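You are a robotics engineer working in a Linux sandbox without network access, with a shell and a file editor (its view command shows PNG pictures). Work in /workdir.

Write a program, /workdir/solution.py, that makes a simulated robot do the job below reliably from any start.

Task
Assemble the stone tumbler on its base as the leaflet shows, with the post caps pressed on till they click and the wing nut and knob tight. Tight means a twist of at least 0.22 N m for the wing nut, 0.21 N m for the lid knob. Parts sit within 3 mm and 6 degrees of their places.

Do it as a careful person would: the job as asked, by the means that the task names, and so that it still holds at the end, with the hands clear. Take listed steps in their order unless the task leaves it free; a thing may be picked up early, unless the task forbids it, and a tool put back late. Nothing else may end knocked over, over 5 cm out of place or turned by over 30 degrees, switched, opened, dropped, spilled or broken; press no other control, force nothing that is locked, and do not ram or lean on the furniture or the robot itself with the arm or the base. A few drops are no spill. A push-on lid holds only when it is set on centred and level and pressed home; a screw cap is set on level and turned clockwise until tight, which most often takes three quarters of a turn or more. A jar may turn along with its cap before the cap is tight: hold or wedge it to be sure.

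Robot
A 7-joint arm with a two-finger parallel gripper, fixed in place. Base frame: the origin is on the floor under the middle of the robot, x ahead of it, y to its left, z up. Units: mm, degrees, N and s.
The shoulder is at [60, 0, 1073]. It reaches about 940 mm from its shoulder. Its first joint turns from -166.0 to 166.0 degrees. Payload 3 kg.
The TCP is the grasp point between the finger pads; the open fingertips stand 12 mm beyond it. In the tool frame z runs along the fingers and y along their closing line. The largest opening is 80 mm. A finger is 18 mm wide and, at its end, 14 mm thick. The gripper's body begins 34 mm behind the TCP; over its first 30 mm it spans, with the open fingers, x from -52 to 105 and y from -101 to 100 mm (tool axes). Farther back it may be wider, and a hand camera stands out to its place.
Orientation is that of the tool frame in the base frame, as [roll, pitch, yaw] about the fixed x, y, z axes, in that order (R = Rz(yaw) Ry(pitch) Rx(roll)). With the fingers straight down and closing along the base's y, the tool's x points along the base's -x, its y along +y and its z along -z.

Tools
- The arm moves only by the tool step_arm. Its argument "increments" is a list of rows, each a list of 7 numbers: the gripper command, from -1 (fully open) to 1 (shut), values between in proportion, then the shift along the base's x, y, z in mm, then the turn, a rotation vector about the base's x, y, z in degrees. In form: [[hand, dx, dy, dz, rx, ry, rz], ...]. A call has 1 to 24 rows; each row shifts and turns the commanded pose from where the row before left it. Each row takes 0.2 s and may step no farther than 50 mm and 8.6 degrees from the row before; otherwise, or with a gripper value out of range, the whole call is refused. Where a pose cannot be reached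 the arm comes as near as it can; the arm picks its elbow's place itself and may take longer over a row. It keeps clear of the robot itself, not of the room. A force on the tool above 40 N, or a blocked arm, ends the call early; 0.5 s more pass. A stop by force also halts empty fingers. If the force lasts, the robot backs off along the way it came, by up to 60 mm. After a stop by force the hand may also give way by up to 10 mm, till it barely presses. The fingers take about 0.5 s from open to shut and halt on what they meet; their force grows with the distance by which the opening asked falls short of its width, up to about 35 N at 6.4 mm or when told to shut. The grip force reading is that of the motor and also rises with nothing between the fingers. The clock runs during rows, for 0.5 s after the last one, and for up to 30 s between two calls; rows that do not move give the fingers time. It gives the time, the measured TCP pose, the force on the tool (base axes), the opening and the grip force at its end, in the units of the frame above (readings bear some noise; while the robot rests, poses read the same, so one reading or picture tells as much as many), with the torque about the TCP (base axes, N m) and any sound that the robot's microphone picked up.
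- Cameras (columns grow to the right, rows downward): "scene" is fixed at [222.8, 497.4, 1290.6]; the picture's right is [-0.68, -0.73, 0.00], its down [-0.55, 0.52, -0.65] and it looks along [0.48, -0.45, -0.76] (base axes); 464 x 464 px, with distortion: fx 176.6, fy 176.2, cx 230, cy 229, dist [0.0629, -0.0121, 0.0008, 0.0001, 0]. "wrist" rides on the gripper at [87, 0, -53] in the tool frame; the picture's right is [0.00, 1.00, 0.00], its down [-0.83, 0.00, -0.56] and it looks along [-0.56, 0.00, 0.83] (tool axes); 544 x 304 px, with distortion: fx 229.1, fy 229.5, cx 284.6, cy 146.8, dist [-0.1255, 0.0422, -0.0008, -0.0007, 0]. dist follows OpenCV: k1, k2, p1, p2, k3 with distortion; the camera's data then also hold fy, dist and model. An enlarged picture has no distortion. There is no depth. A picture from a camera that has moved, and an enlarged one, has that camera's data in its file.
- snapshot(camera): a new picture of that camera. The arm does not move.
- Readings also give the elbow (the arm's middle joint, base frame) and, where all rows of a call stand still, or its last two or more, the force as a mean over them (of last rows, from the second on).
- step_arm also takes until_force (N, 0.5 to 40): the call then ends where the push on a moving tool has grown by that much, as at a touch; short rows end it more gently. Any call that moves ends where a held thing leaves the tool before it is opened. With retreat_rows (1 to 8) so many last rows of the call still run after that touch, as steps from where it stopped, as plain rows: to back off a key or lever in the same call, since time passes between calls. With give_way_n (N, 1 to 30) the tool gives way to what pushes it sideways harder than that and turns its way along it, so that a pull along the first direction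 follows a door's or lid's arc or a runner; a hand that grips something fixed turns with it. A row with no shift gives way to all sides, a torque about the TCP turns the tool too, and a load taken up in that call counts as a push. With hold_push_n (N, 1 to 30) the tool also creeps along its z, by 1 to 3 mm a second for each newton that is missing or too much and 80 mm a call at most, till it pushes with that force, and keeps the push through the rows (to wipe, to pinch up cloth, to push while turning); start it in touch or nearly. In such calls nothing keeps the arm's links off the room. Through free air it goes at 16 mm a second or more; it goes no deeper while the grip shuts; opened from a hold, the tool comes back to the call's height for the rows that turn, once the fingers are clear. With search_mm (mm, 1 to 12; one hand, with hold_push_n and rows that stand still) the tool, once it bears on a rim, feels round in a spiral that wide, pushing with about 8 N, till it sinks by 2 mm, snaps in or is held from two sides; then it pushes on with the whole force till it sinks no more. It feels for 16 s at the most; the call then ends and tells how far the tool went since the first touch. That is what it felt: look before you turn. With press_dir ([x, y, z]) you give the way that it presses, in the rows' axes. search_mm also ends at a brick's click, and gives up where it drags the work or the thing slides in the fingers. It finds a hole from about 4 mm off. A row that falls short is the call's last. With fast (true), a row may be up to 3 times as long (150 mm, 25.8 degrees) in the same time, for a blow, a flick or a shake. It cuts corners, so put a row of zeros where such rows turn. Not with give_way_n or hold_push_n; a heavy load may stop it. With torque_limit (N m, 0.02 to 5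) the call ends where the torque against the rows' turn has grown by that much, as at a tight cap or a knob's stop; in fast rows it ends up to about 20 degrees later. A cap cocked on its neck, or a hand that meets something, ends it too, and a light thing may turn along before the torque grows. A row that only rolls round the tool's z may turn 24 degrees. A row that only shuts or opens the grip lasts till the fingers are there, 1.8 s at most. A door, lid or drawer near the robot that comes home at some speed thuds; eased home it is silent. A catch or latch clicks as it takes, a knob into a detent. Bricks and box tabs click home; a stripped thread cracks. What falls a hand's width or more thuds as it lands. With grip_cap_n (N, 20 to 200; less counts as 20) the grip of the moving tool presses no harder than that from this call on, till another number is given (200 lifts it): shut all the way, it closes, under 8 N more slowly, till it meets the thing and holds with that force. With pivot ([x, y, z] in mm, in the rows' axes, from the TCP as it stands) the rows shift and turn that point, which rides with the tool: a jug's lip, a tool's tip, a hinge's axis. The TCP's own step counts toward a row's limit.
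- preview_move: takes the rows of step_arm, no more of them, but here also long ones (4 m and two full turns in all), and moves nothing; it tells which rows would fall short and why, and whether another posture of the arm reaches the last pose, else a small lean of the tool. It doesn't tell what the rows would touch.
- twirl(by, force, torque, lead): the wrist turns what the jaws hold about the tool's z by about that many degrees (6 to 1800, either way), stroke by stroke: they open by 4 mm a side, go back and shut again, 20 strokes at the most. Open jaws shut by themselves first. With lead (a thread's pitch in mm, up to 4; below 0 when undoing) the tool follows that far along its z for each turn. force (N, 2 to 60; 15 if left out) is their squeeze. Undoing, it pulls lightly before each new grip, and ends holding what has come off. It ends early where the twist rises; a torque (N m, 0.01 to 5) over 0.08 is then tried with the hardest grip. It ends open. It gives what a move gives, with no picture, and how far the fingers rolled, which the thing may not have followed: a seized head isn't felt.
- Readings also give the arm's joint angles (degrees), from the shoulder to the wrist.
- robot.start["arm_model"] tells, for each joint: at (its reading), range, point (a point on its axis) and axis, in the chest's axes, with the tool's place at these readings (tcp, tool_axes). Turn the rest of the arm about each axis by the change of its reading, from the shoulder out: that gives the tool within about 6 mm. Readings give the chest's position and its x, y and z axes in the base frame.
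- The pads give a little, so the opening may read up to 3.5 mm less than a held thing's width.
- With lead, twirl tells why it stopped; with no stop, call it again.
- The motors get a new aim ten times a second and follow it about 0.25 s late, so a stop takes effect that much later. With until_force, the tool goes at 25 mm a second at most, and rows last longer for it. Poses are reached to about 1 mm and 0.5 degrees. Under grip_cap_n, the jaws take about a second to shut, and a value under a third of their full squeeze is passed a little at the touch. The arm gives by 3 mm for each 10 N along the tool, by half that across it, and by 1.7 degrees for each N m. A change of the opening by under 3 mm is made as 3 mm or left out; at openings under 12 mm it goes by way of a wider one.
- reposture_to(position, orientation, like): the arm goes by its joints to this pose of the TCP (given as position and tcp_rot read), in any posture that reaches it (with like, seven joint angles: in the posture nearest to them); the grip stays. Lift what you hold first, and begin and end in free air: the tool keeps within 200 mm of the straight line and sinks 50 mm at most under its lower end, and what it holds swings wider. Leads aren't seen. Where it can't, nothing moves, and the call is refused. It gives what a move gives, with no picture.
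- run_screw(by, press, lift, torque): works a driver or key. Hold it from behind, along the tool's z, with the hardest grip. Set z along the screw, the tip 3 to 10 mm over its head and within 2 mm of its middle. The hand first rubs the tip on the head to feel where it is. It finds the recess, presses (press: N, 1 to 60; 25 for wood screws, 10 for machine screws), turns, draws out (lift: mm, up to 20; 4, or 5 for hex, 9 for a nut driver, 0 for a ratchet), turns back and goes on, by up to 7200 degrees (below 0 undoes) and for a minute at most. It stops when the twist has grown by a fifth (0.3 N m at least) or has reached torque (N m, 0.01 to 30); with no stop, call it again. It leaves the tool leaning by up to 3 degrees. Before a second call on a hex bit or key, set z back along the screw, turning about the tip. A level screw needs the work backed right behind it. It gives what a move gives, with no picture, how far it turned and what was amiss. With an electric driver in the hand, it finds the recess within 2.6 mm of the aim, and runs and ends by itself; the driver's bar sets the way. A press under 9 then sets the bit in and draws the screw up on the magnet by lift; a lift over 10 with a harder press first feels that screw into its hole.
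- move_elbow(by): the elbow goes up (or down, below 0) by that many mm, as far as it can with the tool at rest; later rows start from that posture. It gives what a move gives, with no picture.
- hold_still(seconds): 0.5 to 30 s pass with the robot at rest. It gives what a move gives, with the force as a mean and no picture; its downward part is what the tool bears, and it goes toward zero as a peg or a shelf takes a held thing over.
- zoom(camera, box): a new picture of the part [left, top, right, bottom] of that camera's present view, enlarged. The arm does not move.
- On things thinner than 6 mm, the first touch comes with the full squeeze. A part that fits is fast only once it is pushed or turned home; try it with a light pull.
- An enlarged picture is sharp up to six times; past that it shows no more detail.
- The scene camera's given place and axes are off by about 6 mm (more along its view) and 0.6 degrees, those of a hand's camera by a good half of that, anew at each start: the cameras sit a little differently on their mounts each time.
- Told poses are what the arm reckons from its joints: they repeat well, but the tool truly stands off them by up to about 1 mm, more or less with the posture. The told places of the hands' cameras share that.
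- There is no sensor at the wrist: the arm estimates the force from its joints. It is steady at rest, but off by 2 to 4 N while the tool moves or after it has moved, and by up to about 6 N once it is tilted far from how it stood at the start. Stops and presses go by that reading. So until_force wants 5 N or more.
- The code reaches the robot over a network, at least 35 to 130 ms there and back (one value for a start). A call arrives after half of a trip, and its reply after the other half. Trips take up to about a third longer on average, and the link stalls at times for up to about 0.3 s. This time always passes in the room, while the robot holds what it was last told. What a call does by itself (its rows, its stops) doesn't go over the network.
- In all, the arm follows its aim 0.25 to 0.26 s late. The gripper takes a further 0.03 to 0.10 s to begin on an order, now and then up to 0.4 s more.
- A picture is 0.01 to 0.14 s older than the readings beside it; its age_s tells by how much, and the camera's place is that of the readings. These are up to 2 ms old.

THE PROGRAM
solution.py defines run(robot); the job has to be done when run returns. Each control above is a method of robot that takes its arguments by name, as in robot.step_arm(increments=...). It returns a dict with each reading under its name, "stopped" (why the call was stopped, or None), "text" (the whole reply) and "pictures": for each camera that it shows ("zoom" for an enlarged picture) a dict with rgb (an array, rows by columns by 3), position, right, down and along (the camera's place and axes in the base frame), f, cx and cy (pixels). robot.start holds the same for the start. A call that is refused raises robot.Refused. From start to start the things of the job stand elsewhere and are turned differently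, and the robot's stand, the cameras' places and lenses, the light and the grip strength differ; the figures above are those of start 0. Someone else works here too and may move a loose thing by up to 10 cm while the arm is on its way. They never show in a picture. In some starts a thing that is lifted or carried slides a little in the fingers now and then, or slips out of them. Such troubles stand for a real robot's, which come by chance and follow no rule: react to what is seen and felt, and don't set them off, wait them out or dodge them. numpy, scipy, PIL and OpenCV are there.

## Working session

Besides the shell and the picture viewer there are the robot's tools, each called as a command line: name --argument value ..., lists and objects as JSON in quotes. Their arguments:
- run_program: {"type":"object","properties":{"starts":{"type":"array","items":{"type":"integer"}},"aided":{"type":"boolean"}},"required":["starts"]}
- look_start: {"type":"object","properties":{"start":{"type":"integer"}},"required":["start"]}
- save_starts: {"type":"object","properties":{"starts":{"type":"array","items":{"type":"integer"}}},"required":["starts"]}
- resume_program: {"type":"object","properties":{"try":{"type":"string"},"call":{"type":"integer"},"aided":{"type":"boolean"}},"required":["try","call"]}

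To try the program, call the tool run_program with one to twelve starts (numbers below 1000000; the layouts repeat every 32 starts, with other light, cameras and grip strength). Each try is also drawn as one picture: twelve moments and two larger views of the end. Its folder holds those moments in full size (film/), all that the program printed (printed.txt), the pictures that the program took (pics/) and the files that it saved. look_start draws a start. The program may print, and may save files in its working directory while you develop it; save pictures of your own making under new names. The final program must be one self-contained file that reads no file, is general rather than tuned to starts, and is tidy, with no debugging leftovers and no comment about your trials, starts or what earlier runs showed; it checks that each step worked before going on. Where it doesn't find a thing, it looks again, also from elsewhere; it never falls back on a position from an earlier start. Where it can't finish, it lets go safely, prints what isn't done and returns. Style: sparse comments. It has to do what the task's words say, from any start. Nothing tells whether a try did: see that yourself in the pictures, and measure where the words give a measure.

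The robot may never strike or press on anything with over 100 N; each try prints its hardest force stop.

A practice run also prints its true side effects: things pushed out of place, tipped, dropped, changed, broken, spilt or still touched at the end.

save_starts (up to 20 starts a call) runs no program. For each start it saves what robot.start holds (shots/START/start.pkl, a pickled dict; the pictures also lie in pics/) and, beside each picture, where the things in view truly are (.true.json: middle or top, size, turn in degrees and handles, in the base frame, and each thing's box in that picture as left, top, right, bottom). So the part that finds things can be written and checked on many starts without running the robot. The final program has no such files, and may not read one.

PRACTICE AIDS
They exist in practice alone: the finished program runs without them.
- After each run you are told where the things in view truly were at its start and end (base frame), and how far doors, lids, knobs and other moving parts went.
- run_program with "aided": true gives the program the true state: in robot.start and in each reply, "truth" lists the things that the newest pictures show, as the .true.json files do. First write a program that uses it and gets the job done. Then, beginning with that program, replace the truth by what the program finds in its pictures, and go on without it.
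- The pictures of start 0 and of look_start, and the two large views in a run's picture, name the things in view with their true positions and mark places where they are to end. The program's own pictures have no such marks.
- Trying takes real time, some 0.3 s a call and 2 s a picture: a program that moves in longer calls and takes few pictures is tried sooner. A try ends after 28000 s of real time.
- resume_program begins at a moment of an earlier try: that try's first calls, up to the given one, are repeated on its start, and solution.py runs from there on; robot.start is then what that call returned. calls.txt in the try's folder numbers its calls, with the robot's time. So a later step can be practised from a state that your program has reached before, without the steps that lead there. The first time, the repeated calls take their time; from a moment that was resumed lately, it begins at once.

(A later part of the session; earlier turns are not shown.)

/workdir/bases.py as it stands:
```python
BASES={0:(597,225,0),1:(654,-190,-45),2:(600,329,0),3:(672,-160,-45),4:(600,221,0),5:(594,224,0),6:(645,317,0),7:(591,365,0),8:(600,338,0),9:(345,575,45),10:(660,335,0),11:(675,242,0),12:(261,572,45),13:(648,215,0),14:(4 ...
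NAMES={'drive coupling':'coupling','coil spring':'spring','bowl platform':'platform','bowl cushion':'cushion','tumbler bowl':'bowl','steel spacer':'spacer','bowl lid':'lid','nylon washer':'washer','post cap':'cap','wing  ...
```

```bash
cd /workdir; grep -n -E 'GRASP|!|PRINT|straighten|real' runs/036_start13/log.txt | cut -c1-220 | head -70
```

```text
24:GRASP coupling 0.00 tilt 0.00 coupling@[0 0] 72.30
40:GRASP spring 0.70 tilt 0.00 spring@[50 50] 131.50
56:GRASP spring 0.70 tilt 0.00 spring@[-50 -50] 166.70
71:GRASP spring 0.70 tilt 0.00 spring@[-50  50] 204.50
86:GRASP spring 0.71 tilt 0.00 spring@[ 50 -50] 242.10
101:GRASP nut 6.74 tilt 0.00 nut@[-198.  147.] TABLE 279.10
114:GRASP platform 0.00 tilt 0.00 platform@[0 0] 308.80
129:GRASP cap 1.99 tilt 12.00 cap@[-50 -50] 346.10
145:   ! 196 step_arm None snap [597.1, 225.6, 835.9] []
149:GRASP cap 0.70 tilt 0.00 cap@[50 50] 385.40
165:   ! 220 step_arm None snap [698.9, 325.1, 837.2] []
169:GRASP cap 0.70 tilt 0.00 cap@[-50  50] 424.20
185:   ! 243 step_arm None snap [598.3, 323.8, 836.7] []
189:GRASP cap 0.71 tilt 0.00 cap@[ 50 -50] 462.80
205:   ! 269 step_arm None snap [698.0, 225.2, 839.3] []
209:GRASP cushion 1.99 tilt 0.00 cushion@[0 0] 506.40
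224:straighten [ 203.59 -112.59  229.9 ]
225:GRASP bowl 2.61 tilt 40.00 bowl@[0 0] 549.90
233:   ! 304 step_arm None  [691.9, 451.8, 978.8] ['out of reach, approached as far as the arm can']
234:PRINT Setback: the arm stopped on its way: out of reach, approached as far as the arm can.
241:GRASP bowl 1.10 tilt 40.00 bowl@[0 0] 599.90
249:   ! 333 step_arm None  [688.4, 451.2, 978.1] ['out of reach, approached as far as the arm can']
250:PRINT Setback: the arm stopped on its way: out of reach, approached as far as the arm can.
257:GRASP bowl 1.00 tilt 40.00 bowl@[0 0] 659.50
265:   ! 362 step_arm None  [688.6, 449.9, 978.7] ['out of reach, approached as far as the arm can']
266:PRINT Setback: the arm stopped on its way: out of reach, approached as far as the arm can.
273:GRASP bowl 0.92 tilt 40.00 bowl@[0 0] 720.00
281:   ! 388 step_arm None  [689.4, 451.2, 980.1] ['out of reach, approached as far as the arm can']
282:PRINT Setback: the arm stopped on its way: out of reach, approached as far as the arm can.
289:GRASP bowl 1.10 tilt 40.00 bowl@[0 0] 779.10
297:   ! 414 step_arm None  [688.5, 449.7, 981.2] ['out of reach, approached as far as the arm can']
298:PRINT Setback: the arm stopped on its way: out of reach, approached as far as the arm can.
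305:GRASP bowl 1.10 tilt 40.00 bowl@[0 0] 833.40
313:   ! 439 step_arm None  [692.1, 451.0, 979.6] ['out of reach, approached as far as the arm can']
314:PRINT Setback: the arm stopped on its way: out of reach, approached as far as the arm can.
321:GRASP bowl 0.92 tilt 40.00 bowl@[0 0] 890.10
329:   ! 465 step_arm None  [685.9, 449.6, 981.2] ['out of reach, approached as far as the arm can']
330:PRINT Setback: the arm stopped on its way: out of reach, approached as far as the arm can.
337:GRASP bowl 1.10 tilt 40.00 bowl@[0 0] 952.80
345:   ! 500 step_arm None  [688.7, 453.2, 977.5] ['out of reach, approached as far as the arm can']
346:PRINT Setback: the arm stopped on its way: out of reach, approached as far as the arm can.
353:GRASP bowl 1.00 tilt 40.00 bowl@[0 0] 1016.90
361:   ! 531 step_arm None  [690.5, 450.6, 978.6] ['out of reach, approached as far as the arm can']
362:PRINT Setback: the arm stopped on its way: out of reach, approached as far as the arm can.
369:GRASP bowl 1.10 tilt 40.00 bowl@[0 0] 1077.80
377:   ! 557 step_arm None  [688.4, 451.7, 981.7] ['out of reach, approached as far as the arm can']
378:PRINT Setback: the arm stopped on its way: out of reach, approached as far as the arm can.
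385:GRASP bowl 0.92 tilt 40.00 bowl@[0 0] 1141.70
393:   ! 591 step_arm None  [687.5, 452.3, 977.8] ['out of reach, approached as far as the arm can']
394:PRINT Setback: the arm stopped on its way: out of reach, approached as far as the arm can.
401:GRASP bowl 1.00 tilt 40.00 bowl@[0 0] 1207.80
409:   ! 620 step_arm None  [688.7, 450.1, 979.6] ['out of reach, approached as far as the arm can']
410:PRINT Setback: the arm stopped on its way: out of reach, approached as far as the arm can.
411:PRINT Not done: fit the bowl; fit the spacer; fit the nut; fit the lid; fit the washer; fit the knob.
412:real 895 {'zoom': [106, 63.10000000000004], 'step_arm': [418, 530.1999999999995], 'snapshot': [97, 53.600000000000016], 'reposture_to': [1, 1.1]}
```

```bash
cd /workdir; grep -n -E 'GRASP|!|PRINT|straighten|real' runs/037_start0/log.txt | cut -c1-220 | head -70
```

```text
24:GRASP coupling 0.31 tilt 12.00 coupling@[0 0] 68.10
39:GRASP spring 0.70 tilt 0.00 spring@[50 50] 126.80
54:GRASP spring 0.70 tilt 0.00 spring@[ 50 -50] 163.20
63:   ! 92 step_arm stopped in row 4: the held thing left the tool; the commanded pose is now the measured one  [459.7, 329.7, 844.9] []
64:PRINT Setback: the arm stopped on its way: stopped in row 4: the held thing left the tool; the commanded pose is now the measured one.
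80:straighten [ 225.44 -137.59  192.  ]
81:GRASP spring 0.70 tilt 0.00 spring@[ 50 -50] 246.60
96:GRASP spring 0.77 tilt 6.00 spring@[-50  50] 278.30
111:GRASP spring 0.77 tilt 6.00 spring@[-50 -50] 311.60
126:GRASP platform 0.00 tilt 0.00 platform@[0 0] 347.30
142:GRASP cap 0.70 tilt 0.00 cap@[50 50] 380.50
158:   ! 212 step_arm None snap [648.2, 274.7, 835.0] []
162:GRASP cap 0.70 tilt 0.00 cap@[-50 -50] 419.30
171:   ! 229 step_arm stopped in row 13: the held thing left the tool; the commanded pose is now the measured one thud [529.6, 148.2, 977.2] []
172:PRINT Setback: the arm stopped on its way: stopped in row 13: the held thing left the tool; the commanded pose is now the measured one.
182:straighten [ 211.96 -114.78  221.  ]
192:GRASP cap 1.81 tilt 12.00 cap@[-50  50] 529.30
204:   ! 292 step_arm stopped in row 15: the force on the tool changed by as much as was asked; the commanded pose now lies on the row's line, as far along as the tool got snap [548.4, 275.6, 834.7] []
209:GRASP cap 3.79 tilt 18.00 cap@[ 50 -50] 594.10
225:   ! 320 step_arm None snap [649.6, 174.8, 835.9] []
229:PRINT Setback: the cap is nowhere to be seen.
244:straighten [ 200.21 -129.5   223.  ]
245:PRINT Setback: the cap is nowhere to be seen.
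260:PRINT Setback: the cap is nowhere to be seen.
269:straighten [ 241.04 -116.44  188.2 ]
270:PRINT Setback: there is no room to grip the cap.
285:PRINT Setback: the cap is nowhere to be seen.
293:straighten [ 203.78 -137.55  215.1 ]
301:PRINT Setback: the cap is nowhere to be seen.
316:straighten [ 206.34 -121.5   222.1 ]
317:PRINT Setback: the cap is nowhere to be seen.
332:PRINT Setback: the cap is nowhere to be seen.
340:straighten [ 230.91 -121.63  195.9 ]
348:PRINT Setback: the cap is nowhere to be seen.
363:straighten [ 199.8  -125.04  226.3 ]
364:PRINT Setback: the cap is nowhere to be seen.
365:PRINT Not done: fit the cap; fit the cushion; fit the bowl; fit the spacer; fit the nut; fit the lid; fit the washer; fit the knob.
366:real 1325 {'zoom': [62, 33.699999999999996], 'step_arm': [495, 681.4999999999989], 'snapshot': [169, 103.39999999999996], 'reposture_to': [8, 10.4]}
```

```bash
cd /workdir; sed -n 160,300p runs/037_start0/log.txt | cut -c1-200; ls runs/037_start0 | head -20; ls runs/037_start0/pics | wc -l
```

```text
  seated [ 0.  1. -1. -0.] 0.96
   # 37 [([648.0, 275.0, 829.0], 0)]
GRASP cap 0.70 tilt 0.00 cap@[-50 -50] 419.30
  sight cap [-0.79  0.12 -0.  ] 0.93 0.92 0.93
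   # 38 [([468.0, 64.0, 740.0], 0)]
  sight cap [ 0.93  0.67 -0.  ] 0.96 0.93 0.73
   # 39 [([468.0, 64.0, 740.0], 0)]
  crossing [-1.09  0.02]
  gap 16.90 [0.62 1.02 0.69]
  held [-0.    0.17  0.17  0.    0.    0.  ] 0.73 0.45
   # 40 [([467.0, 65.0, 740.0], 1)]
   ! 229 step_arm stopped in row 13: the held thing left the tool; the commanded pose is now the measured one thud [529.6, 148.2, 977.2] []
PRINT Setback: the arm stopped on its way: stopped in row 13: the held thing left the tool; the commanded pose is now the measured one.
found washer [482.62 190.54  -0.15] 0.80
found cap [378.34  -7.93  -0.15] 0.79
found lid [447.08 453.88  -0.15] 0.76
found cushion [482.01 -38.71  -0.15] 0.73
found knob [ 503.05 -117.02   -0.15] 0.59
found spacer [537.36  94.14  -0.15] 0.57
found cap [702.96 316.19  -0.15] 0.56
found bowl [634.45 497.63  -0.15] 0.50
found nut [653.61  91.33 164.85] 0.42
straighten [ 211.96 -114.78  221.  ]
found lid [447.08 452.63  -0.15] 0.85
found washer [482.62 189.29  -0.15] 0.83
found knob [ 503.05 -117.02   -0.15] 0.83
found cushion [482.   -39.46  -0.15] 0.75
found cap [379.59  -6.69  -0.15] 0.73
found bowl [634.45 497.63  -0.15] 0.64
found cap [702.97 317.44  -0.15] 0.61
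found spacer [537.36  94.14  -0.15] 0.51
found nut [653.61  91.33 164.85] 0.44
GRASP cap 1.81 tilt 12.00 cap@[-50  50] 529.30
  sight cap [ 0.2   0.78 -0.  ] 0.94 0.92 0.93
   # 41 [([380.0, -7.0, 740.0], 0)]
  sight cap [ 0.69 -0.36 -0.  ] 0.93 0.80 0.83
   # 42 [([380.0, -7.0, 740.0], 0)]
  crossing [-0.69  0.03]
  gap 17.20 [ 0.97 -0.21  0.69]
  held [-0.    0.27  0.08  0.    0.   -0.  ] 0.70 0.56
   # 43 [([380.0, -6.0, 740.0], 1)]
  held [ 0.    0.1   0.12  0.   -0.   -0.  ] 0.71 0.52
   # 44 [([548.0, 277.0, 865.0], 1)]
  slid 0.18
   ! 292 step_arm stopped in row 15: the force on the tool changed by as much as was asked; the commanded pose now lies on the row's line, as far along as the tool got snap [548.4, 275.6, 834.7] []
  touch 3.40 [ 0.5 -0.2 -2. ]
  put cap@[-50  50] lift 0.00 at [-0.09 -0.38  0.4  -0.1   0.1   0.22] [ 0.4  0.6 -1.5]
  seated [0. 0. 0. 0.] 0.96
   # 45 [([548.0, 275.0, 829.0], 0)]
GRASP cap 3.79 tilt 18.00 cap@[ 50 -50] 594.10
  sight cap [0.11 0.11 0.  ] 0.86 0.96 0.88
   # 46 [([703.0, 317.0, 740.0], 0)]
  sight cap [-0.22 -0.07 -0.  ] 0.95 0.94 0.90
   # 47 [([703.0, 317.0, 740.0], 0)]
  crossing [ 0.11 -0.  ]
  gap 17.30 [ 1.65 -0.08  1.29]
  held [ 0.   -0.05  0.45  0.   -0.    0.  ] 0.74 0.46
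   # 48 [([702.0, 318.0, 740.0], 0)]
  held [ 0.    0.   -0.25 -0.   -0.   -0.  ] 0.79 0.61
   # 49 [([648.0, 175.0, 866.0], 0)]
  slid 0.70
  touch 4.60 [0.8 0.9 2.3]
  put cap@[ 50 -50] lift 0.00 at [0.2  0.59 1.6  0.11 0.08 0.37] [0.8 0.  2.5]
  press 837.06 [-0.3 -0.3  5.9] 
  press 836.96 [-2.2 -0.7 10.3] 
   ! 320 step_arm None snap [649.6, 174.8, 835.9] []
  press 836.06 [-4.6 -1.7 13.1] snap
  seated [-0.  1. -2.  0.] 0.92
   # 50 [([648.0, 175.0, 829.0], 0)]
PRINT Setback: the cap is nowhere to be seen.
found lid [446.58 452.63  -0.15] 0.81
found washer [482.62 190.54  -0.15] 0.81
found knob [ 503.05 -117.02   -0.15] 0.66
found cushion [482.   -39.46  -0.15] 0.65
found spacer [537.36  94.14  -0.15] 0.55
found bowl [634.45 497.63  -0.15] 0.51
found nut [653.28  90.12 164.85] 0.39
found lid [447.08 452.63  -0.15] 0.84
found knob [ 503.05 -117.02   -0.15] 0.84
found washer [482.62 189.29  -0.15] 0.82
found cushion [482.   -40.71  -0.15] 0.75
found bowl [634.45 497.63  -0.15] 0.63
found spacer [537.36  94.14  -0.15] 0.55
found nut [653.61  91.33 164.85] 0.45
straighten [ 200.21 -129.5   223.  ]
PRINT Setback: the cap is nowhere to be seen.
found lid [447.08 452.63  -0.15] 0.76
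found knob [ 503.05 -117.02   -0.15] 0.70
found washer [482.62 189.29  -0.15] 0.64
found cushion [480.75 -39.46  -0.15] 0.53
found bowl [634.45 497.63  -0.15] 0.49
found nut [653.28  90.12 164.85] 0.45
found spacer [537.36  94.14  -0.15] 0.30
found lid [446.58 452.63  -0.15] 0.86
found washer [482.62 189.29  -0.15] 0.83
found knob [ 503.05 -117.02   -0.15] 0.82
found cushion [482.   -39.46  -0.15] 0.76
found bowl [634.45 497.63  -0.15] 0.67
found spacer [537.36  94.14  -0.15] 0.55
found nut [653.61  91.33 164.85] 0.47
PRINT Setback: the cap is nowhere to be seen.
found lid [447.08 452.63  -0.15] 0.86
found washer [482.62 190.54  -0.15] 0.80
found cushion [482.   -39.46  -0.15] 0.77
found spacer [537.36  94.14  -0.15] 0.59
found knob [ 503.05 -115.77   -0.15] 0.56
found bowl [634.45 497.63  -0.15] 0.46
found nut [653.61  91.33 164.85] 0.44
found cap [601.24 138.97  -0.15] 0.28
straighten [ 241.04 -116.44  188.2 ]
PRINT Setback: there is no room to grip the cap.
found lid [447.08 452.63  -0.15] 0.81
found washer [482.62 190.54  -0.15] 0.81
found knob [ 503.05 -117.02   -0.15] 0.81
found cushion [482.   -39.46  -0.15] 0.59
found spacer [537.36  94.14  -0.15] 0.55
found bowl [634.45 497.63  -0.15] 0.53
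found nut [653.28  90.12 164.85] 0.43
found lid [447.08 452.63  -0.15] 0.84
found washer [482.62 189.29  -0.15] 0.83
found knob [ 503.05 -117.02   -0.15] 0.82
found cushion [482.   -39.46  -0.15] 0.76
found bowl [634.45 497.63  -0.15] 0.63
found spacer [537.36  94.14  -0.15] 0.49
found nut [653.61  91.33 164.85] 0.45
PRINT Setback: the cap is nowhere to be seen.
found washer [482.62 189.29  -0.15] 0.80
found lid [447.08 453.88  -0.15] 0.76
found cushion [482.   -39.46  -0.15] 0.71
found spacer [537.36  94.14  -0.15] 0.56
found knob [ 501.8  -115.77   -0.15] 0.54
found bowl [634.45 497.63  -0.15] 0.50
found nut [653.32  90.44 164.85] 0.43
straighten [ 203.78 -137.55  215.1 ]
found lid [447.08 452.63  -0.15] 0.86
found knob [ 503.05 -117.02   -0.15] 0.84
found washer [482.62 189.29  -0.15] 0.83
found cushion [482.   -39.46  -0.15] 0.76
found bowl [634.45 497.63  -0.15] 0.62
found spacer [537.36  94.14  -0.15] 0.58
found nut [653.61  91.33 164.85] 0.45
calls.txt
d000_table_coupling.jpg
d001_table_coupling.jpg
d002_held_coupling.jpg
d003_held_coupling.jpg
d004_seat_coupling.jpg
d005_table_spring.jpg
d006_table_spring.jpg
d007_held_spring.jpg
d008_held_spring.jpg
d009_seat_spring.jpg
d010_table_spring.jpg
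d011_table_spring.jpg
d012_held_spring.jpg
d013_table_spring.jpg
d014_table_spring.jpg
d015_held_spring.jpg
d016_held_spring.jpg
d017_seat_spring.jpg
d018_table_spring.jpg
466
```

View /workdir/runs/037_start0/film.png

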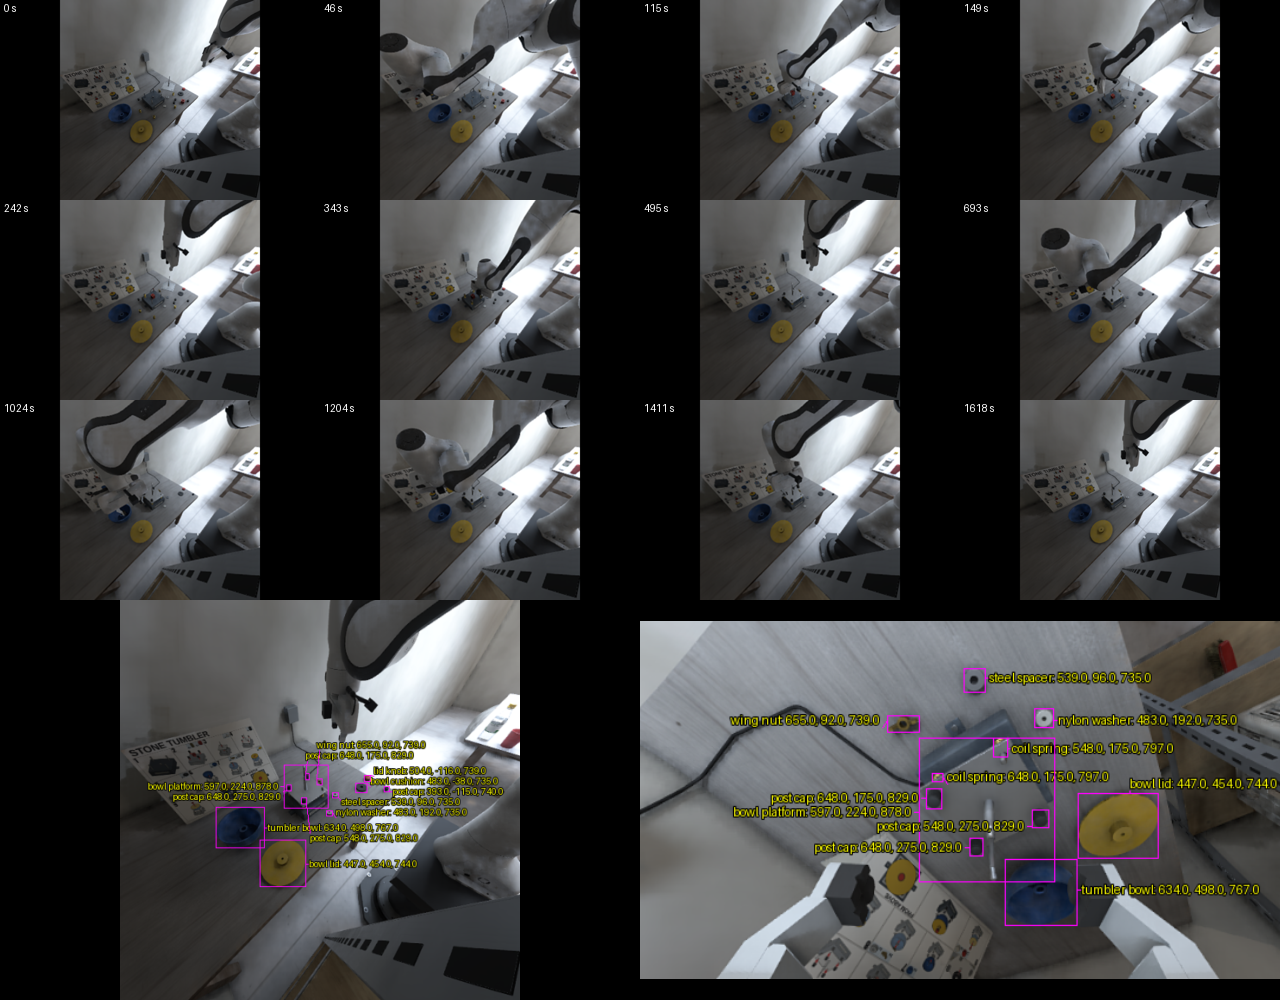

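```bash
cd /workdir; ls runs/037_start0 | grep -v '^d0'; ls runs/037_start0/pics | tail -8; ls runs/037_start0/film; sed -n 225,260p runs/037_start0/calls.txt | cut -c1-200
```

```text
calls.txt
film
film.png
kept.pkl
log.txt
pics
printed.txt
solution.py
777_wrist.json
777_wrist.png
779_wrist.json
779_wrist.png
781_wrist.json
781_wrist.png
784_wrist.json
784_wrist.png
00_0s.png
01_46s.png
02_115s.png
03_149s.png
04_242s.png
05_343s.png
06_495s.png
07_693s.png
08_1024s.png
09_1204s.png
10_1411s.png
11_1618s.png
225 435.9 s step_arm
226 436.8 s step_arm
227 438.2 s step_arm
228 438.2 s zoom
229 441.4 s step_arm
230 442.8 s step_arm
231 443.9 s step_arm
232 449.7 s step_arm
233 450.4 s step_arm
234 450.5 s snapshot
235 453.0 s step_arm
236 453.1 s snapshot
237 455.6 s step_arm
238 455.7 s snapshot
239 458.2 s step_arm
240 458.3 s snapshot
241 463.6 s step_arm
242 465.0 s step_arm
243 465.0 s snapshot
244 467.8 s step_arm
245 467.8 s snapshot
246 470.6 s step_arm
247 470.6 s snapshot
248 473.2 s step_arm
249 473.2 s snapshot
250 494.6 s step_arm
251 496.6 s reposture_to
252 502.0 s step_arm
253 502.1 s snapshot
254 502.8 s step_arm
255 505.4 s step_arm
256 505.4 s snapshot
257 506.2 s step_arm
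258 508.9 s step_arm
259 508.9 s snapshot
260 509.7 s step_arm
```

```bash
cd /workdir; cat p1_geom.py
```

```text
"""Assembles the stone tumbler: finds the parts by their outlines and stacks them in the leaflet's order."""
from collections import Counter
from contextlib import suppress
from functools import cache, cached_property, reduce
from itertools import product
from typing import NamedTuple

import cv2
import numpy as np
from scipy.optimize import least_squares
from scipy.spatial import ConvexHull, KDTree
from scipy.spatial.transform import Rotation

TABLE = 730.0
SHOULDER = np.array([60.0, 0.0, 1073.0])


class Trouble(Exception):
    """A step did not work."""


# ---------------------------------------------------------------- poses (4 x 4; mm, degrees)

def twist(move=(0, 0, 0), turn=(0, 0, 0)):
    pose = np.eye(4)
    pose[:3, :3] = Rotation.from_rotvec(turn, degrees=True).as_matrix()
    pose[:3, 3] = move
    return pose


def untwist(pose):
    return np.r_[pose[:3, 3], Rotation.from_matrix(pose[:3, :3]).as_rotvec(degrees=True)]


def frame(x=0.0, y=0.0, z=0.0, yaw=0.0):
    return twist((x, y, z), (0, 0, yaw))


def apply(pose, points):
    return np.asarray(points, float) @ pose[:3, :3].T + pose[:3, 3]


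def inv(pose):
    return np.linalg.inv(pose)


def unit(v):
    return v / np.maximum(np.linalg.norm(v, axis=-1, keepdims=True), 1e-9)


def wrap(angle, period=360.0):
    return (angle + period / 2) % period - period / 2


def heading(v):
    return np.degrees(np.arctan2(v[..., 1], v[..., 0]))


def azimuth(point):
    return heading(np.asarray(point)[..., :2] - SHOULDER[:2])


def lean_of(pose):
    return np.degrees(np.arccos(np.clip(pose[2, 2], -1, 1)))


def apart(a, b):
    return np.linalg.norm(a[:2, 3] - b[:2, 3])


def span(reach, step):
    return np.arange(-int(reach / step), int(reach / step) + 1) * float(step)


DOWN = np.diag([-1.0, 1.0, -1.0, 1.0])


def hand_pose(point, yaw, tilt=0.0):
    """Fingers down; at yaw 0 the camera is on the -x side, and a positive tilt raises it."""
    return frame(*point, yaw) @ DOWN @ twist(turn=(0, tilt, 0))


def yaw_of(tool):
    r = tool @ DOWN
    return np.degrees(np.arctan2(r[..., 1, 0] - r[..., 0, 1], r[..., 0, 0] + r[..., 1, 1]))


# ---------------------------------------------------------------- shapes

class Lathe:
    """A solid of revolution; the profile runs anticlockwise in (r, z)."""

    def __init__(self, profile, at=(0, 0, 0), creases=True):
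        self.profile = np.array(profile, float)
        self.at = np.r_[at, 0.0][:3]
        self.run = np.roll(self.profile, -1, 0) - self.profile
        self.normal = unit(self.run[:, ::-1] * (1, -1))
        self.sharp = creases & ((self.normal * np.roll(self.normal, 1, 0)).sum(1) < 0.85)
        size = (self.profile.max(0) * 10 + 12).astype(int)
        mask = np.zeros(size[::-1], np.uint8)
        cv2.fillPoly(mask, [np.round(self.profile * 10 + (0, 5)).astype(np.int32)], 1)
        self.mask = cv2.erode(mask, np.ones((5, 5))) > 0

    def contains(self, points):
        p = points - self.at
        col = np.minimum(np.hypot(p[..., 0], p[..., 1]) * 10 + 0.5, self.mask.shape[1] - 1)
        row = np.clip(p[..., 2] * 10 + 5.5, 0, self.mask.shape[0] - 1)
        return self.mask[row.astype(int), col.astype(int)]

    def skin(self, step):
        rings = np.vstack([np.linspace(p, p + d, int(np.hypot(*d) / step) + 2) for p, d in zip(self.profile, self.run)])
        return np.vstack([circle(r, z, n=int(2 * np.pi * r / step) + 1) for r, z in rings]) + self.at

    def edges(self, eye, step):
        eye = eye - self.at
        rho, toward = np.hypot(eye[0], eye[1]) + 1e-6, np.arctan2(eye[1], eye[0])
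        for i, ((r, z), (dr, dz), (nr, nz)) in enumerate(zip(self.profile, self.run, self.normal)):
            if r > 0:
                a = np.linspace(0, 2 * np.pi, max(12, int(2 * np.pi * r / step)), endpoint=False)
                front = [n[0] * (rho * np.cos(a - toward) - r) + n[1] * (eye[2] - z) > 0
                         for n in self.normal[[i - 1, i]]]
                a = a[front[0] | front[1] if self.sharp[i] else front[0] ^ front[1]]
                yield (self.at + np.c_[r * np.cos(a), r * np.sin(a), z + 0 * a],
                       np.c_[-np.sin(a), np.cos(a), 0 * a])
            if nr > 0.05 and abs(r + nz / nr * (z - eye[2])) < rho:
                side = np.arccos((r + nz / nr * (z - eye[2])) / rho)
                for a in (toward - side, toward + side):
                    out = np.array([np.cos(a), np.sin(a), 0])
                    start = self.at + r * out + (0, 0, z)
                    yield along(start, start + dr * out + (0, 0, dz), step)


class Hull:
    """The convex hull of some points."""

    def __init__(self, points):
        hull = ConvexHull(points)
        self.corners = hull.points[hull.vertices]
        self.planes = np.unique(hull.equations.round(4), axis=0)
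        self.lines = []
        for f, others in enumerate(hull.neighbors):
            for k, g in enumerate(others):
                normals = hull.equations[[f, g], :3]
                if f < g and normals[0] @ normals[1] < 0.9999:
                    self.lines.append((*hull.points[np.delete(hull.simplices[f], k)], normals))

    def contains(self, points):
        return (points @ self.planes[:, :3].T + self.planes[:, 3]).max(-1) < -0.15

    def skin(self, step):
        axes = [np.linspace(a, b, int((b - a) / step) + 2) for a, b in zip(self.corners.min(0), self.corners.max(0))]
        points = np.stack(np.meshgrid(*axes), -1).reshape(-1, 3)
        depth = reduce(np.maximum, (points @ plane[:3] + plane[3] for plane in self.planes))
        points = points[np.abs(depth) < step / 2]
        beyond = points @ self.planes[:, :3].T + self.planes[:, 3]
        faces = points - beyond.max(1, keepdims=True) * self.planes[beyond.argmax(1), :3]
        return np.vstack([faces, self.corners, *(along(a, b, step)[0] for a, b, _ in self.lines)])

    def edges(self, eye, step):
        for a, b, normals in self.lines:
            front = normals @ (eye - a) > 0
            if front[0] != front[1] or (front[0] and normals[0] @ normals[1] < 0.92):
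                yield along(a, b, step)


class Wire:
    """Lines without a body."""

    def __init__(self, lines):
        self.lines = np.array(lines, float)

    def contains(self, points):
        return np.zeros(points.shape[:-1], bool)

    def edges(self, eye, step):
        for a, b in self.lines:
            yield along(a, b, min(step, np.linalg.norm(b - a)))


class Opening(Wire):
    """Something cut out of a solid; only its rim is drawn."""

    def __init__(self, solid, rim):
        super().__init__(list(zip(rim, np.roll(rim, 1, 0))))
        self.contains = solid.contains


def along(a, b, step):
    n = int(np.linalg.norm(b - a) / step + 0.5)
    return a + (np.arange(n)[:, None] + 0.5) / max(n, 1) * (b - a), np.tile(unit(b - a), (n, 1))


class Shape:
    def __init__(self, solids, openings=()):
        self.solids, self.openings = solids, openings

    def contains(self, points):
        inside = np.any([s.contains(points) for s in self.solids], 0)
        for opening in self.openings:
            inside &= ~opening.contains(points)
        return inside

    @cache
    def skin(self, step):
        return np.vstack([s.skin(step) for s in self.solids])

    def edges(self, eye, step):
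        pieces = [e for s in (*self.solids, *self.openings) for e in s.edges(eye, step)]
        return np.vstack([p for p, _ in pieces]), np.vstack([t for _, t in pieces])


def square(half, z):
    return [(half, half, z), (-half, half, z), (-half, -half, z), (half, -half, z)]


def circle(r, z, at=(0, 0), n=16):
    a = np.arange(n) * 2 * np.pi / n
    return np.c_[at[0] + r * np.cos(a), at[1] + r * np.sin(a), z + 0 * a]


def box(xs, ys, zs):
    return Hull(list(product(xs, ys, zs)))


def ring(outer, inner, height, bevel=0.7):
    return Lathe([(inner, 0), (outer - bevel, 0), (outer, bevel), (outer, height - bevel),
                  (outer - bevel, height), (inner, height)])


def rounded_block(half, height, r):
    arc = np.radians([0, 22.5, 45, 67.5, 90])
    ball = [(np.cos(a) * np.cos(b), np.sin(a) * np.cos(b), np.sin(b)) for a in arc for b in arc]
    corner = np.array(ball) * r + (half - r, half - r, height / 2 - r)
    return Hull(np.vstack([corner * s for s in product((1, -1), repeat=3)]) + (0, 0, height / 2))


POSTS = [p[:2] for p in square(50, 0)]
POST_TOP, SHAFT_TOP, ROD_TOP = 103.0, 68.0, 129.0
WING = [(8, 2), (14, 2), (22, 9), (21, 18.8), (15, 18.8), (8, 12)]
ROD = [(0, 4), (6.8, 4), (6.8, 51), (4.8, 53), (4.8, 70.5), (2.8, 72.5), (2.8, 114), (2.95, 114),
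       (2.95, 127.8), (1.95, ROD_TOP), (0, ROD_TOP)]

SHAPES = {
    'base': Shape([rounded_block(75, 50, 5), Hull(square(5, 50) + square(5, 65) + square(3.5, SHAFT_TOP))] +
                  [Lathe([(0, 50), (4, 50), (4, 100), (2.5, POST_TOP), (0, POST_TOP)], p) for p in POSTS]),
    'spring': Shape([Lathe([(6.3, 0.5), (8.2, 0.5), (9, 2), (9, 32), (8.2, 33.5), (6.3, 33.5)], creases=False)]),
    'coupling': Shape([Hull(square(13.85, 0) + square(13.85, 32.9))],
                      [Opening(Hull(square(5.9, -1) + square(5.9, 34)), square(5.6, 33))]),
    'platform': Shape([Hull(square(65.9, 0) + square(65.9, 4)), Lathe(ROD)],
                      [Opening(Lathe([(0, 0), (5.3, 0), (5.3, 5), (0, 5)], p), circle(5.1, 4, p)) for p in POSTS]),
    'cap': Shape([Lathe([(0, 0), (8.9, 0), (8.9, 17), (8.2, 18.8), (6.5, 20), (0, 20)], creases=False)]),
    'cushion': Shape([ring(27, 7.65, 10)]),
    'bowl': Shape([Lathe([(7.4, 0), (40, 0), (58, 14), (69, 32), (73.6, 52), (73.6, 75), (69.7, 75), (69.7, 52),
                          (65, 33), (55, 17), (38, 4), (27, 4), (15, 40), (7.4, 40)])]),
    'spacer': Shape([ring(14, 5.5, 10)]),
    'nut': Shape([ring(9.6, 5.25, 12)] + [Hull([(s * r, y, z) for r, z in WING for y in (-2, 2)]) for s in (1, -1)]),
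    'lid': Shape([Lathe([(3.4, 0), (69, 0), (69, 6), (75, 6), (75, 10), (18, 10), (18, 28), (3.4, 28)])]),
    'washer': Shape([ring(12, 3.5, 10)]),
    'knob': Shape([Lathe([(0, 0), (15.5, 0), (15.5, 11), (15, 15.3), (14.2, 17), (12.5, 18), (0, 18)], creases=False)]),
}


@cache
def finger_shape(gap):
    solids = []
    for s in (1, -1):
        y = gap / 2
        solids.append(box((-9.5, 9.5), (s * (y - 0.5), s * (y + 15)), (-7, 12.7)))
        solids.append(Hull([(x, s * (y + dy), z) for x in (-11, 11) for dy, z in
                            ((6, -6), (16, -5), (27, -24), (27, -42), (8, -42), (9, -24))]))
    return Shape(solids)


def pad_lines(gap):
    """The crisp edges of the fingertips."""
    x, top, tip = 8.8, -5.8, 9.3
    lines = np.array([[(x, 1.5, tip), (x, 13.2, tip)], [(x, 1.5, top), (x, 8.5, top)], [(-x, 1.5, top), (-x, 7.5, top)],
                      *([(x, y, top + 1), (x, y, tip - 1)] for y in (9.46, 14.26))]) + (0, gap / 2, 0)
    return Shape([Wire(lines), Wire(lines * (1, -1, 1))])
```

```bash
cd /workdir; cat p2_vision.py p4_find.py
```

```text
# ---------------------------------------------------------------- pictures

class View:
    """A picture with its camera; `hidden_by` lists the (shape, pose) pairs that ride with the camera."""

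    def __init__(self, picture, mount=np.eye(4), hidden_by=()):
        u, _, v = np.linalg.svd(np.c_[picture['right'], picture['down'], picture['along']])
        self.told = np.r_[np.c_[u @ v, picture['position']], [[0, 0, 0, 1]]]
        self.pose = self.told @ mount
        self.focal = np.array([picture['f'], picture.get('fy', picture['f'])])
        self.centre = np.array([picture['cx'], picture['cy']])
        self.dist = np.array(picture.get('dist', np.zeros(5)), float)
        self.rgb = np.asarray(picture['rgb'])
        self.size = np.array(self.rgb.shape[1::-1])
        self.hidden_by = list(hidden_by)

    @property
    def eye(self):
        return self.pose[:3, 3]

    def project(self, points):
        q = (points - self.eye) @ self.pose[:3, :3]
        xy = q[..., :2] / np.maximum(q[..., 2:], 1e-3)
        if self.dist.any():
            k1, k2, p1, p2, k3 = self.dist
            x, y = np.clip(xy[..., 0], -2.5, 2.5), np.clip(xy[..., 1], -2.5, 2.5)
            r = x * x + y * y
            gain = 1 + r * (k1 + r * (k2 + r * k3))
            xy = np.where((r < 5)[..., None], np.stack([x * gain + 2 * p1 * x * y + p2 * (r + 2 * x * x),
                                                        y * gain + p1 * (r + 2 * y * y) + 2 * p2 * x * y], -1), 99)
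        return self.centre + self.focal * xy

    def within(self, uv, margin=3):
        return ((uv >= margin) & (uv < self.size - 1 - margin)).all(-1)

    def box(self, points):
        uv = np.clip(self.project(np.asarray(points)), 0, self.size)
        half = np.maximum((uv.max(0) - uv.min(0)) / 2, self.size / 12)
        middle = np.clip((uv.max(0) + uv.min(0)) / 2, half, self.size - half)
        return [float(v) for v in (*(middle - half), *(middle + half))]

    def scale(self, point):
        """Pixels per mm at that point."""
        return self.focal[0] / max((point - self.eye) @ self.pose[:3, 2], 20)

    @cached_property
    def tones(self):
        """Log brightness, red against green, and green against blue."""
        r, g, b = cv2.split(np.log(cv2.GaussianBlur(self.rgb.astype(np.float32), (0, 0), 0.8) + 8))
        return cv2.merge([(r + g + b) / 3, r - g, g - b])

    @cached_property
    def clear(self):
        """1 where the fingers don't hide the scene, else 0."""
        mask = np.ones(self.rgb.shape[:2], np.float32)
        for shape, pose in self.hidden_by:
            for solid in shape.solids:
                corners = self.project(apply(pose, solid.corners)).round().astype(np.int32)
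                cv2.fillConvexPoly(mask, cv2.convexHull(corners), 0)
        return mask


def sample(image, uv):
    uv = uv.astype(np.float32)
    return cv2.remap(image, uv[..., 0], uv[..., 1], cv2.INTER_LINEAR, borderMode=cv2.BORDER_REPLICATE)


def slopes(tones, blur=0.0):
    """Gradients as complex numbers, in units of what bare surfaces show."""
    if blur > 0.3:
        tones = cv2.GaussianBlur(tones, (0, 0), blur)
    g = cv2.Scharr(tones, cv2.CV_32F, 1, 0) + 1j * cv2.Scharr(tones, cv2.CV_32F, 0, 1)
    size = np.linalg.norm(g[::3, ::3], axis=-1)
    return g / (2.5 * np.median(size[size > 0]) + 0.01)


def edge_field(tones, blur=0.0):
    """Edge direction as a doubled angle, of length 0 (no edge) to 1."""
    g = slopes(tones, blur)
    return (g * g).sum(-1) / ((np.abs(g) ** 2).sum(-1) + 1)


RAY_STEPS = np.r_[0.5, 1, 1.6, 2.3, np.arange(3, 30, 1.5), np.arange(30, 150, 3)]


def in_sight(points, eye, blockers):
    rays = points[:, None] + unit(eye - points)[:, None] * RAY_STEPS[:, None]
    seen = np.ones(len(points), bool)
    for shape, pose in blockers:
        seen[seen] = ~shape.contains(apply(inv(pose), rays[seen])).any(1)
    return seen


def outline(shape, pose, view, blockers=(), count=300):
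    """Points and directions (base frame) of the edges that this view should show."""
    eye = apply(inv(pose), view.eye)
    length = 3.0 * view.within(view.project(apply(pose, shape.edges(eye, 3.0)[0]))).sum()
    step = max(length / count, 1.5 / view.scale(pose[:3, 3]))
    points, tangents = shape.edges(eye, step)
    points, tangents = apply(pose, points), tangents @ pose[:3, :3].T
    keep = view.within(view.project(points))
    keep[keep] = in_sight(points[keep], view.eye, [(shape, pose), *view.hidden_by, *blockers])
    return points[keep], tangents[keep]


def best_match(shape, poses, views, blockers=(), step=1.0):
    """The pose whose outline lies best on the pictures' edges; the poses lie about `step` mm apart."""
    poses = np.array(poses)
    middle = poses[len(poses) // 2]
    scores, total = np.zeros(len(poses)), 1
    for view in views:
        points, tangents = outline(shape, middle, view, blockers, 200)
        if len(points) < 10:
            continue
        field = edge_field(view.tones, 0.45 * step * view.scale(points.mean(0)))
        field = cv2.merge([field.real, field.imag])
        ends = [apply(inv(middle), p) for p in (points, points + 0.1 * tangents)]
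        a, b = (view.project(p @ poses[:, :3, :3].transpose(0, 2, 1) + poses[:, None, :3, 3]) for p in ends)
        t, f = unit(b - a), sample(field, a)
        agree = f[..., 0] * (t[..., 1] ** 2 - t[..., 0] ** 2) - 2 * f[..., 1] * t[..., 0] * t[..., 1]
        scores += (agree * view.within(a)).sum(1)
        total += len(points)
    return poses[scores.argmax()], scores.max() / total


def edge_candidates(view, points, tangents, reach):
    """Edges across each outline point: their offsets (px), their strengths, and the outline's normals."""
    uv = view.project(points)
    t = unit(view.project(points + 0.1 * tangents) - uv)
    normals = t[:, ::-1] * (1, -1)
    s = span(reach + 1, 0.5)
    g = slopes(view.tones)
    line = uv[:, None] + s[:, None] * normals[:, None]
    across = sum(sample(part, line + k * t[:, None]) * normals[:, None, axis, None]
                 for axis, part in enumerate((g.real.copy(), g.imag.copy())) for k in (-2, 0, 2))
    size = np.linalg.norm(across, axis=-1) / 3
    a, b, c = size[:, :-2], size[:, 1:-1], size[:, 2:]
    offsets = s[1:-1] + 0.25 * np.clip((a - c) / np.minimum(a - 2 * b + c, -1e-6), -2, 2)
    return offsets, ((b > a) & (b >= c)) * b * b / (b * b + 1), normals


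class Fit:
    """Pulls a shape's outline onto the edges in some views.

    The pose may shift and turn in the axes of `about`, by roughly `freedom` (three mm, three degrees).
    `quality` is the share of the outline that then lies on an edge.
    """

    def __init__(self, shape, pose, views, freedom, about=None, blockers=(), reach=1.5, count=500):
        about = pose if about is None else about
        prior = np.diag(1 / np.maximum(freedom, 1e-4) ** 2)
        nudges = [about @ twist(e[:3], e[3:]) @ inv(about) for e in 0.01 * np.eye(6)]
        self.pose, self.quality, self.information, self.points = pose, 0.0, prior, 0
        x = np.zeros(6)
        for width in (reach, reach / 2, reach / 4):
            rows = []
            for view in views:
                points, tangents = outline(shape, self.pose, view, blockers, count)
                if len(points) >= 10:
                    px = max(width * view.scale(points.mean(0)), 1.5)
                    offsets, strengths, normals = edge_candidates(view, points, tangents, 2 * px)
                    uv = view.project(points)
                    rates = np.array([((view.project(apply(n, points)) - uv) * normals).sum(1) for n in nudges]).T * 100
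                    rows.append((offsets, strengths, rates, px))
            if not rows:
                return
            dx = np.zeros(6)
            for shrink in np.repeat([0.7, 0.5, 0.35], 4):
                self.information, pull = prior.copy(), -prior @ x
                for offsets, strengths, rates, px in rows:
                    sigma = max(shrink * px, 0.7)
                    w = strengths * np.exp(-0.5 * ((offsets - (rates @ dx)[:, None]) / sigma) ** 2)
                    mass = w.sum(1)
                    weight = mass / (mass + 0.3) / (4 * sigma ** 2)
                    self.information += (rates.T * weight) @ rates
                    pull += (rates.T * weight) @ ((w * offsets).sum(1) / (mass + 1e-9))
                dx = np.linalg.solve(self.information, pull)
            x += dx
            self.pose = about @ twist(x[:3], x[3:]) @ inv(about) @ pose
        hits = np.concatenate([(s * np.exp(-0.5 * ((o - (r @ dx)[:, None]) / max(1.0, 0.6 * px)) ** 2)).max(1)
                               for o, s, r, px in rows])
        self.quality, self.points = hits.mean(), len(hits)


# ---------------------------------------------------------------- finding things

class Look(NamedTuple):
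    """How a kind of thing is told: a top face (height, inner and outer radius) and its tone against the table."""
    face: tuple
    tone: tuple
    spread: tuple
    period: float = 0


LOOKS = {
    'base': Look((47, 15, 65), (-0.3, -0.1, -0.1), (0.5, 0.05, 0.05), 90),
    'spring': Look((32, 5, 9), (-0.1, 0.1, 0.42), (0.45, 0.08, 0.18)),
    'coupling': Look((33, 8, 13), (0, 0.67, 0.07), (0.45, 0.25, 0.12), 90),
    'platform': Look((4, 20, 60), (0.3, -0.02, -0.01), (1.0, 0.06, 0.08), 90),
    'cap': Look((19, 0, 7), (-0.55, -0.03, -0.03), (0.28, 0.06, 0.06)),
    'cushion': Look((10, 10, 25), (-0.55, -0.04, -0.03), (0.25, 0.06, 0.06)),
    'bowl': Look((75, 20, 72), (-0.6, -0.36, -0.45), (0.6, 0.15, 0.18)),
    'spacer': Look((10, 7, 13), (0.2, -0.02, -0.02), (0.6, 0.06, 0.08)),
    'nut': Look((12, 6, 9), (-0.1, 0.11, 0.38), (0.45, 0.08, 0.18), 180),
    'lid': Look((10, 25, 70), (0, 0.15, 0.73), (0.4, 0.08, 0.25)),
    'washer': Look((10, 5, 11), (0.4, -0.01, 0.02), (0.22, 0.06, 0.06)),
    'knob': Look((17, 0, 13), (-0.2, 0.7, 0.06), (0.45, 0.25, 0.12)),
}


def likeness(look, contrast):
    return np.exp(-0.5 * (((contrast - look.tone) / look.spread) ** 2).sum(-1))


@cache
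def stencil(kind, yaw, step):
    """The outline of the top face, as weights for an edge field."""
    points, tangents = SHAPES[kind].edges(np.array([0.01, 0.02, 1e4]), step / 2)
    keep = np.abs(points[:, 2] - LOOKS[kind].face[0]) < 8
    turn = np.exp(1j * np.radians(yaw))
    cells, tangents = (turn * (v[keep, 0] + 1j * v[keep, 1]) for v in (points / step, tangents))
    n = int(np.abs(cells).max()) + 2
    weights = np.zeros((2 * n + 1, 2 * n + 1), np.complex64)
    np.add.at(weights, (np.round(cells.imag).astype(int) + n, np.round(cells.real).astype(int) + n), -tangents ** 2)
    return weights / len(cells)


def ground_tone(tones, size):
    middle, gain = np.median(tones[::4, ::4], (0, 1)), np.float32([60, 250, 250])
    coarse = np.clip((tones[::2, ::2] - middle) * gain + 128.5, 0, 255).astype(np.uint8)
    coarse = cv2.medianBlur(coarse, int(size / 4) * 2 + 1).astype(np.float32)
    return cv2.resize((coarse - 128) / gain + middle, tones.shape[1::-1])


def likely_places(kind, views, middle, reach, count):
    """Poses within `reach` (along x and y) of `middle` where the top face seems to show."""
    look = LOOKS[kind]
    z, inner, outer = look.face
    step = 1.25 if outer < 20 else 2.0 if outer < 50 else 3.0
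    x, y = np.meshgrid(span(reach[0] + 2 * outer, step), span(reach[1] + 2 * outer, step))
    face = apply(middle, np.stack([x, y, z + 0 * x], -1))
    r = np.hypot(*np.meshgrid(span(outer, step), span(outer, step)))
    patch = np.float32((r >= inner) & (r <= outer))
    yaws = np.arange(0, look.period, 240 / outer if outer > 20 else 15) if look.period else [0]
    field, colour, weights = 0, 0, 0.1
    for view in views:
        uv = view.project(face)
        tones = sample(view.tones, uv)
        weight = sample(view.clear, uv) * view.within(uv) * (0.05 + unit(view.eye - face)[..., 2] ** 6)
        like = likeness(look, tones - ground_tone(tones, (5 * outer + 20) / step))
        field = field + weight * edge_field(tones, 0.7)
        colour, weights = colour + weight * like, weights + weight
    edges = np.array([sum(cv2.filter2D(np.float32(part(field / weights)), -1, part(stencil(kind, yaw, step)).copy())
                          for part in (np.real, np.imag)) for yaw in yaws])
    score = (edges.max(0) + 0.05) * cv2.filter2D(colour / weights, -1, patch / patch.sum())
    score[(np.abs(x) > reach[0]) | (np.abs(y) > reach[1])] = 0
    places = []
    while len(places) < count and score.max() > 0.02:
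        i = np.unravel_index(score.argmax(), score.shape)
        places.append((middle @ frame(x[i], y[i], 0, yaws[edges[:, i[0], i[1]].argmax()]), score[i]))
        score[np.hypot(x - x[i], y - y[i]) < 1.2 * outer + 5] = 0
    return places


def around(pose, reach, step, yaws=(0,), lifts=(0,)):
    return [pose @ frame(x, y, z, yaw) for x in span(reach, step) for y in span(reach, step)
            for z in lifts for yaw in yaws]


def colour_match(kind, pose, views, blockers=()):
    look = LOOKS[kind]
    z, inner, outer = look.face
    face = apply(pose, np.vstack([circle(r, z + 1) for r in np.linspace(inner + 0.5, outer - 0.5, 3)]))
    ground = apply(pose, np.vstack([circle(outer * k + 10, z, n=30) for k in (1.2, 1.8, 2.4)]))
    likes = []
    for view in views:
        uv = view.project(face[in_sight(face, view.eye, [*view.hidden_by, *blockers])])
        tones = [sample(view.tones, p[None, view.within(p)])[0] for p in (uv, view.project(ground)) if view.within(p).sum() > 10]
        if len(tones) == 2:
            likes.append(likeness(look, np.median(tones[0], 0) - np.median(tones[1], 0)))
    return np.mean(likes) if likes else 0.0


def identify(kind, pose, views, blockers=(), reach=2.5, step=1.25):
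    """The best pose near this one for a thing that stands on the table, and how well the views bear it out."""
    shape, look = SHAPES[kind], LOOKS[kind]
    views = [v for v in views if v.within(v.project(apply(pose, (0, 0, look.face[0]))))]
    views = sorted(views, key=lambda v: -unit(v.eye - pose[:3, 3])[2])[:4]
    turn = np.degrees(step / (look.face[2] + 6))
    yaws = span(max(2.1 * turn, 2), turn) if look.period else (0,)
    pose, score = best_match(shape, around(pose, reach, step, yaws), views, blockers, step)
    return pose, score, colour_match(kind, pose, views, blockers)


def crossing(poses, views):
    """The last pose, shifted to where the views' bearings on the thing cross."""
    across = np.array([unit((pose[:2, 3] - view.eye[:2])[::-1] * (1, -1)) for pose, view in zip(poses, views)])
    misses = [line @ (pose - poses[-1])[:2, 3] for line, pose in zip(across, poses)]
    return frame(*np.linalg.solve(across.T @ across + 0.02 * np.eye(2), across.T @ misses)) @ poses[-1]


def sight_fingers(view):
    """The fingers' true place in the frame of the told tool pose."""
    shape = pad_lines(view.gap)
    poses = around(view.tool, 2.4, 0.4, lifts=span(3.2, 0.4))
    fit = Fit(shape, best_match(shape, poses, [view], step=0.4)[0], [view], (2, 2, 2, 0, 0, 0), reach=0.5)
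    return (inv(view.tool) @ fit.pose)[:3, 3]


def calibrate(views, base, finger_views):
    """The hand camera's mounting, the fingers' offset and the base's pose that best explain these views."""
    mount, shape, fingers = np.eye(4), SHAPES['base'], []
    for first in (True, False):
        sightings = []
        for view in views:
            view.pose = view.told @ mount
            pose = best_match(shape, around(base, 9, 1.5, (-1.5, 0, 1.5), (-4, 0, 4)), [view], step=1.5)[0] if first else base
            fit = Fit(shape, pose, [view], (8, 8, 8, 2, 2, 3), reach=2.0 if first else 1.0, count=900)
            spread = np.linalg.inv(fit.information) + np.diag([0.15, 0.15, 0.3, 0.1, 0.1, 0.05]) ** 2
            sightings.append((inv(fit.pose) @ view.pose, view.told, np.linalg.cholesky(np.linalg.inv(spread)).T))
        for view in [] if first else finger_views:
            view.pose, view.hidden_by = view.told @ mount, []
            fingers.append((apply(inv(view.pose) @ view.tool, sight_fingers(view)), inv(view.tool) @ view.told))

        def offsets(mount):
            return np.array([apply(bracket @ mount, seen) for seen, bracket in fingers]).reshape(-1, 3)

        def misfit(x):
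            mount = twist(x[:3], x[3:6])
            errors = [weight @ untwist(seen @ inv(told @ mount) @ frame(*x[6:])) for seen, told, weight in sightings]
            return np.r_[np.concatenate(errors), (offsets(mount) / (1, 1, 0.15)).ravel(),
                         x[:3] / 8, x[3:6] / 0.6, (x[8] - TABLE) / 0.7]

        result = least_squares(misfit, np.r_[untwist(mount), base[:3, 3], heading(base[:2, 0])], loss='soft_l1')
        mount, base = twist(result.x[:3], result.x[3:6]), frame(*result.x[6:])
        log('cal', result.x, np.abs(result.fun).max(), np.sqrt((result.fun ** 2).mean()), offsets(mount).ravel())  #DBG
    return mount, frame(*offsets(mount).mean(0)[:2].clip(-1.2, 1.2)), base
```

```bash
cd /workdir; cat dbg.py load.py res.py; ls runs/037_start0/pics | sed -n '/^2[4-9]/p' | tr '\n' ' ' | cut -c1-1500
```

```text
import json, numpy as np, cv2, pickle
from PIL import Image
from core import *
from mont import mont
def pic(path):
    d=json.load(open(path[:-4]+'.json')); d['rgb']=np.asarray(Image.open(path).convert('RGB')); return d
def draw(view,items,blockers=(),k=2,count=400):
    a=view.rgb/255; a=(a/max(np.percentile(a,99.5),.05)).clip(0,1)**.8
    im=cv2.resize((a*255).astype('uint8'),None,fx=k,fy=k,interpolation=cv2.INTER_CUBIC)
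    for shape,pose in items:
        P,_=outline(shape,pose,view,blockers,count)
        for u in view.project(P): cv2.circle(im,(int((u[0]*k+(k-1)/2)*8),int((u[1]*k+(k-1)/2)*8)),9,(0,255,0),-1,cv2.LINE_AA,3)
    return im
np.set_printoptions(precision=2,suppress=True,linewidth=160)
from dbg import *
from bases import NAMES
STARTS=[0,1,3,5,6,9,11,14,15]
def load(s):
    d=pickle.load(open(f'/workdir/data/{s}.pkl','rb'))
    for vv in d['survey']:
        for v in vv: v.hidden_by=[(finger_shape(80),v.tool)]
    d['views']=[vv[0] for vv in d['survey']]
    d['parts']=[(NAMES[t['name']],frame(*t['centre'][:2],d['B'][2,3],t['yaw'])) for t in d['truth']]
    return d
import core, devrun, pickle
from core import *
from devrun import log, keep
def resumed(robot, cal, offset, upto):
    r=robot.hold_still(seconds=0.5); r['pictures']=robot.snapshot(camera='wrist')['pictures']; robot.start=r
    job=Job(robot); a=job.arm; a.grip=1-a.gap/40
    a.adjust(twist(cal[:3],cal[3:6]),frame(*offset)); b=job.bench=Bench(frame(*cal[6:]))
    for step in STEPS[:upto]:
        for s in step:
            p=Part(s.kind,b.base); b.loose.append(p); p.pose=b.target(s); p.seat=s; p.fast=s.kind!='nut'; b.note(p)
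    return job
def st(a,tag='',c=None):
    r=a.reply; log(tag,f"t={r['t']:.0f} p={a.point} yaw={yaw_of(a.pose):.1f} F={a.force} M={r['moment']} gap={a.gap} gf={r['gripper_force']} {(a.stopped or '')[:60]}")
def truth(robot,names=('wing nut','bowl platform','post cap')):
    r=robot.snapshot(camera='wrist'); log('   truth',[(t['name'][-4:],t['centre'],t['yaw']) for t in r.get('truth',[]) if t['name'] in names])
247_zoom.json 247_zoom.png 251_zoom.json 251_zoom.png 253_zoom.json 253_zoom.png 260_zoom.json 260_zoom.png 267_wrist.json 267_wrist.png 269_wrist.json 269_wrist.png 271_wrist.json 271_wrist.png 273_wrist.json 273_wrist.png 276_wrist.json 276_wrist.png 278_wrist.json 278_wrist.png 280_wrist.json 280_wrist.png 282_wrist.json 282_wrist.png 287_wrist.json 287_wrist.png 290_wrist.json 290_wrist.png 293_wrist.json 293_wrist.png 296_wrist.json 296_wrist.png 
```

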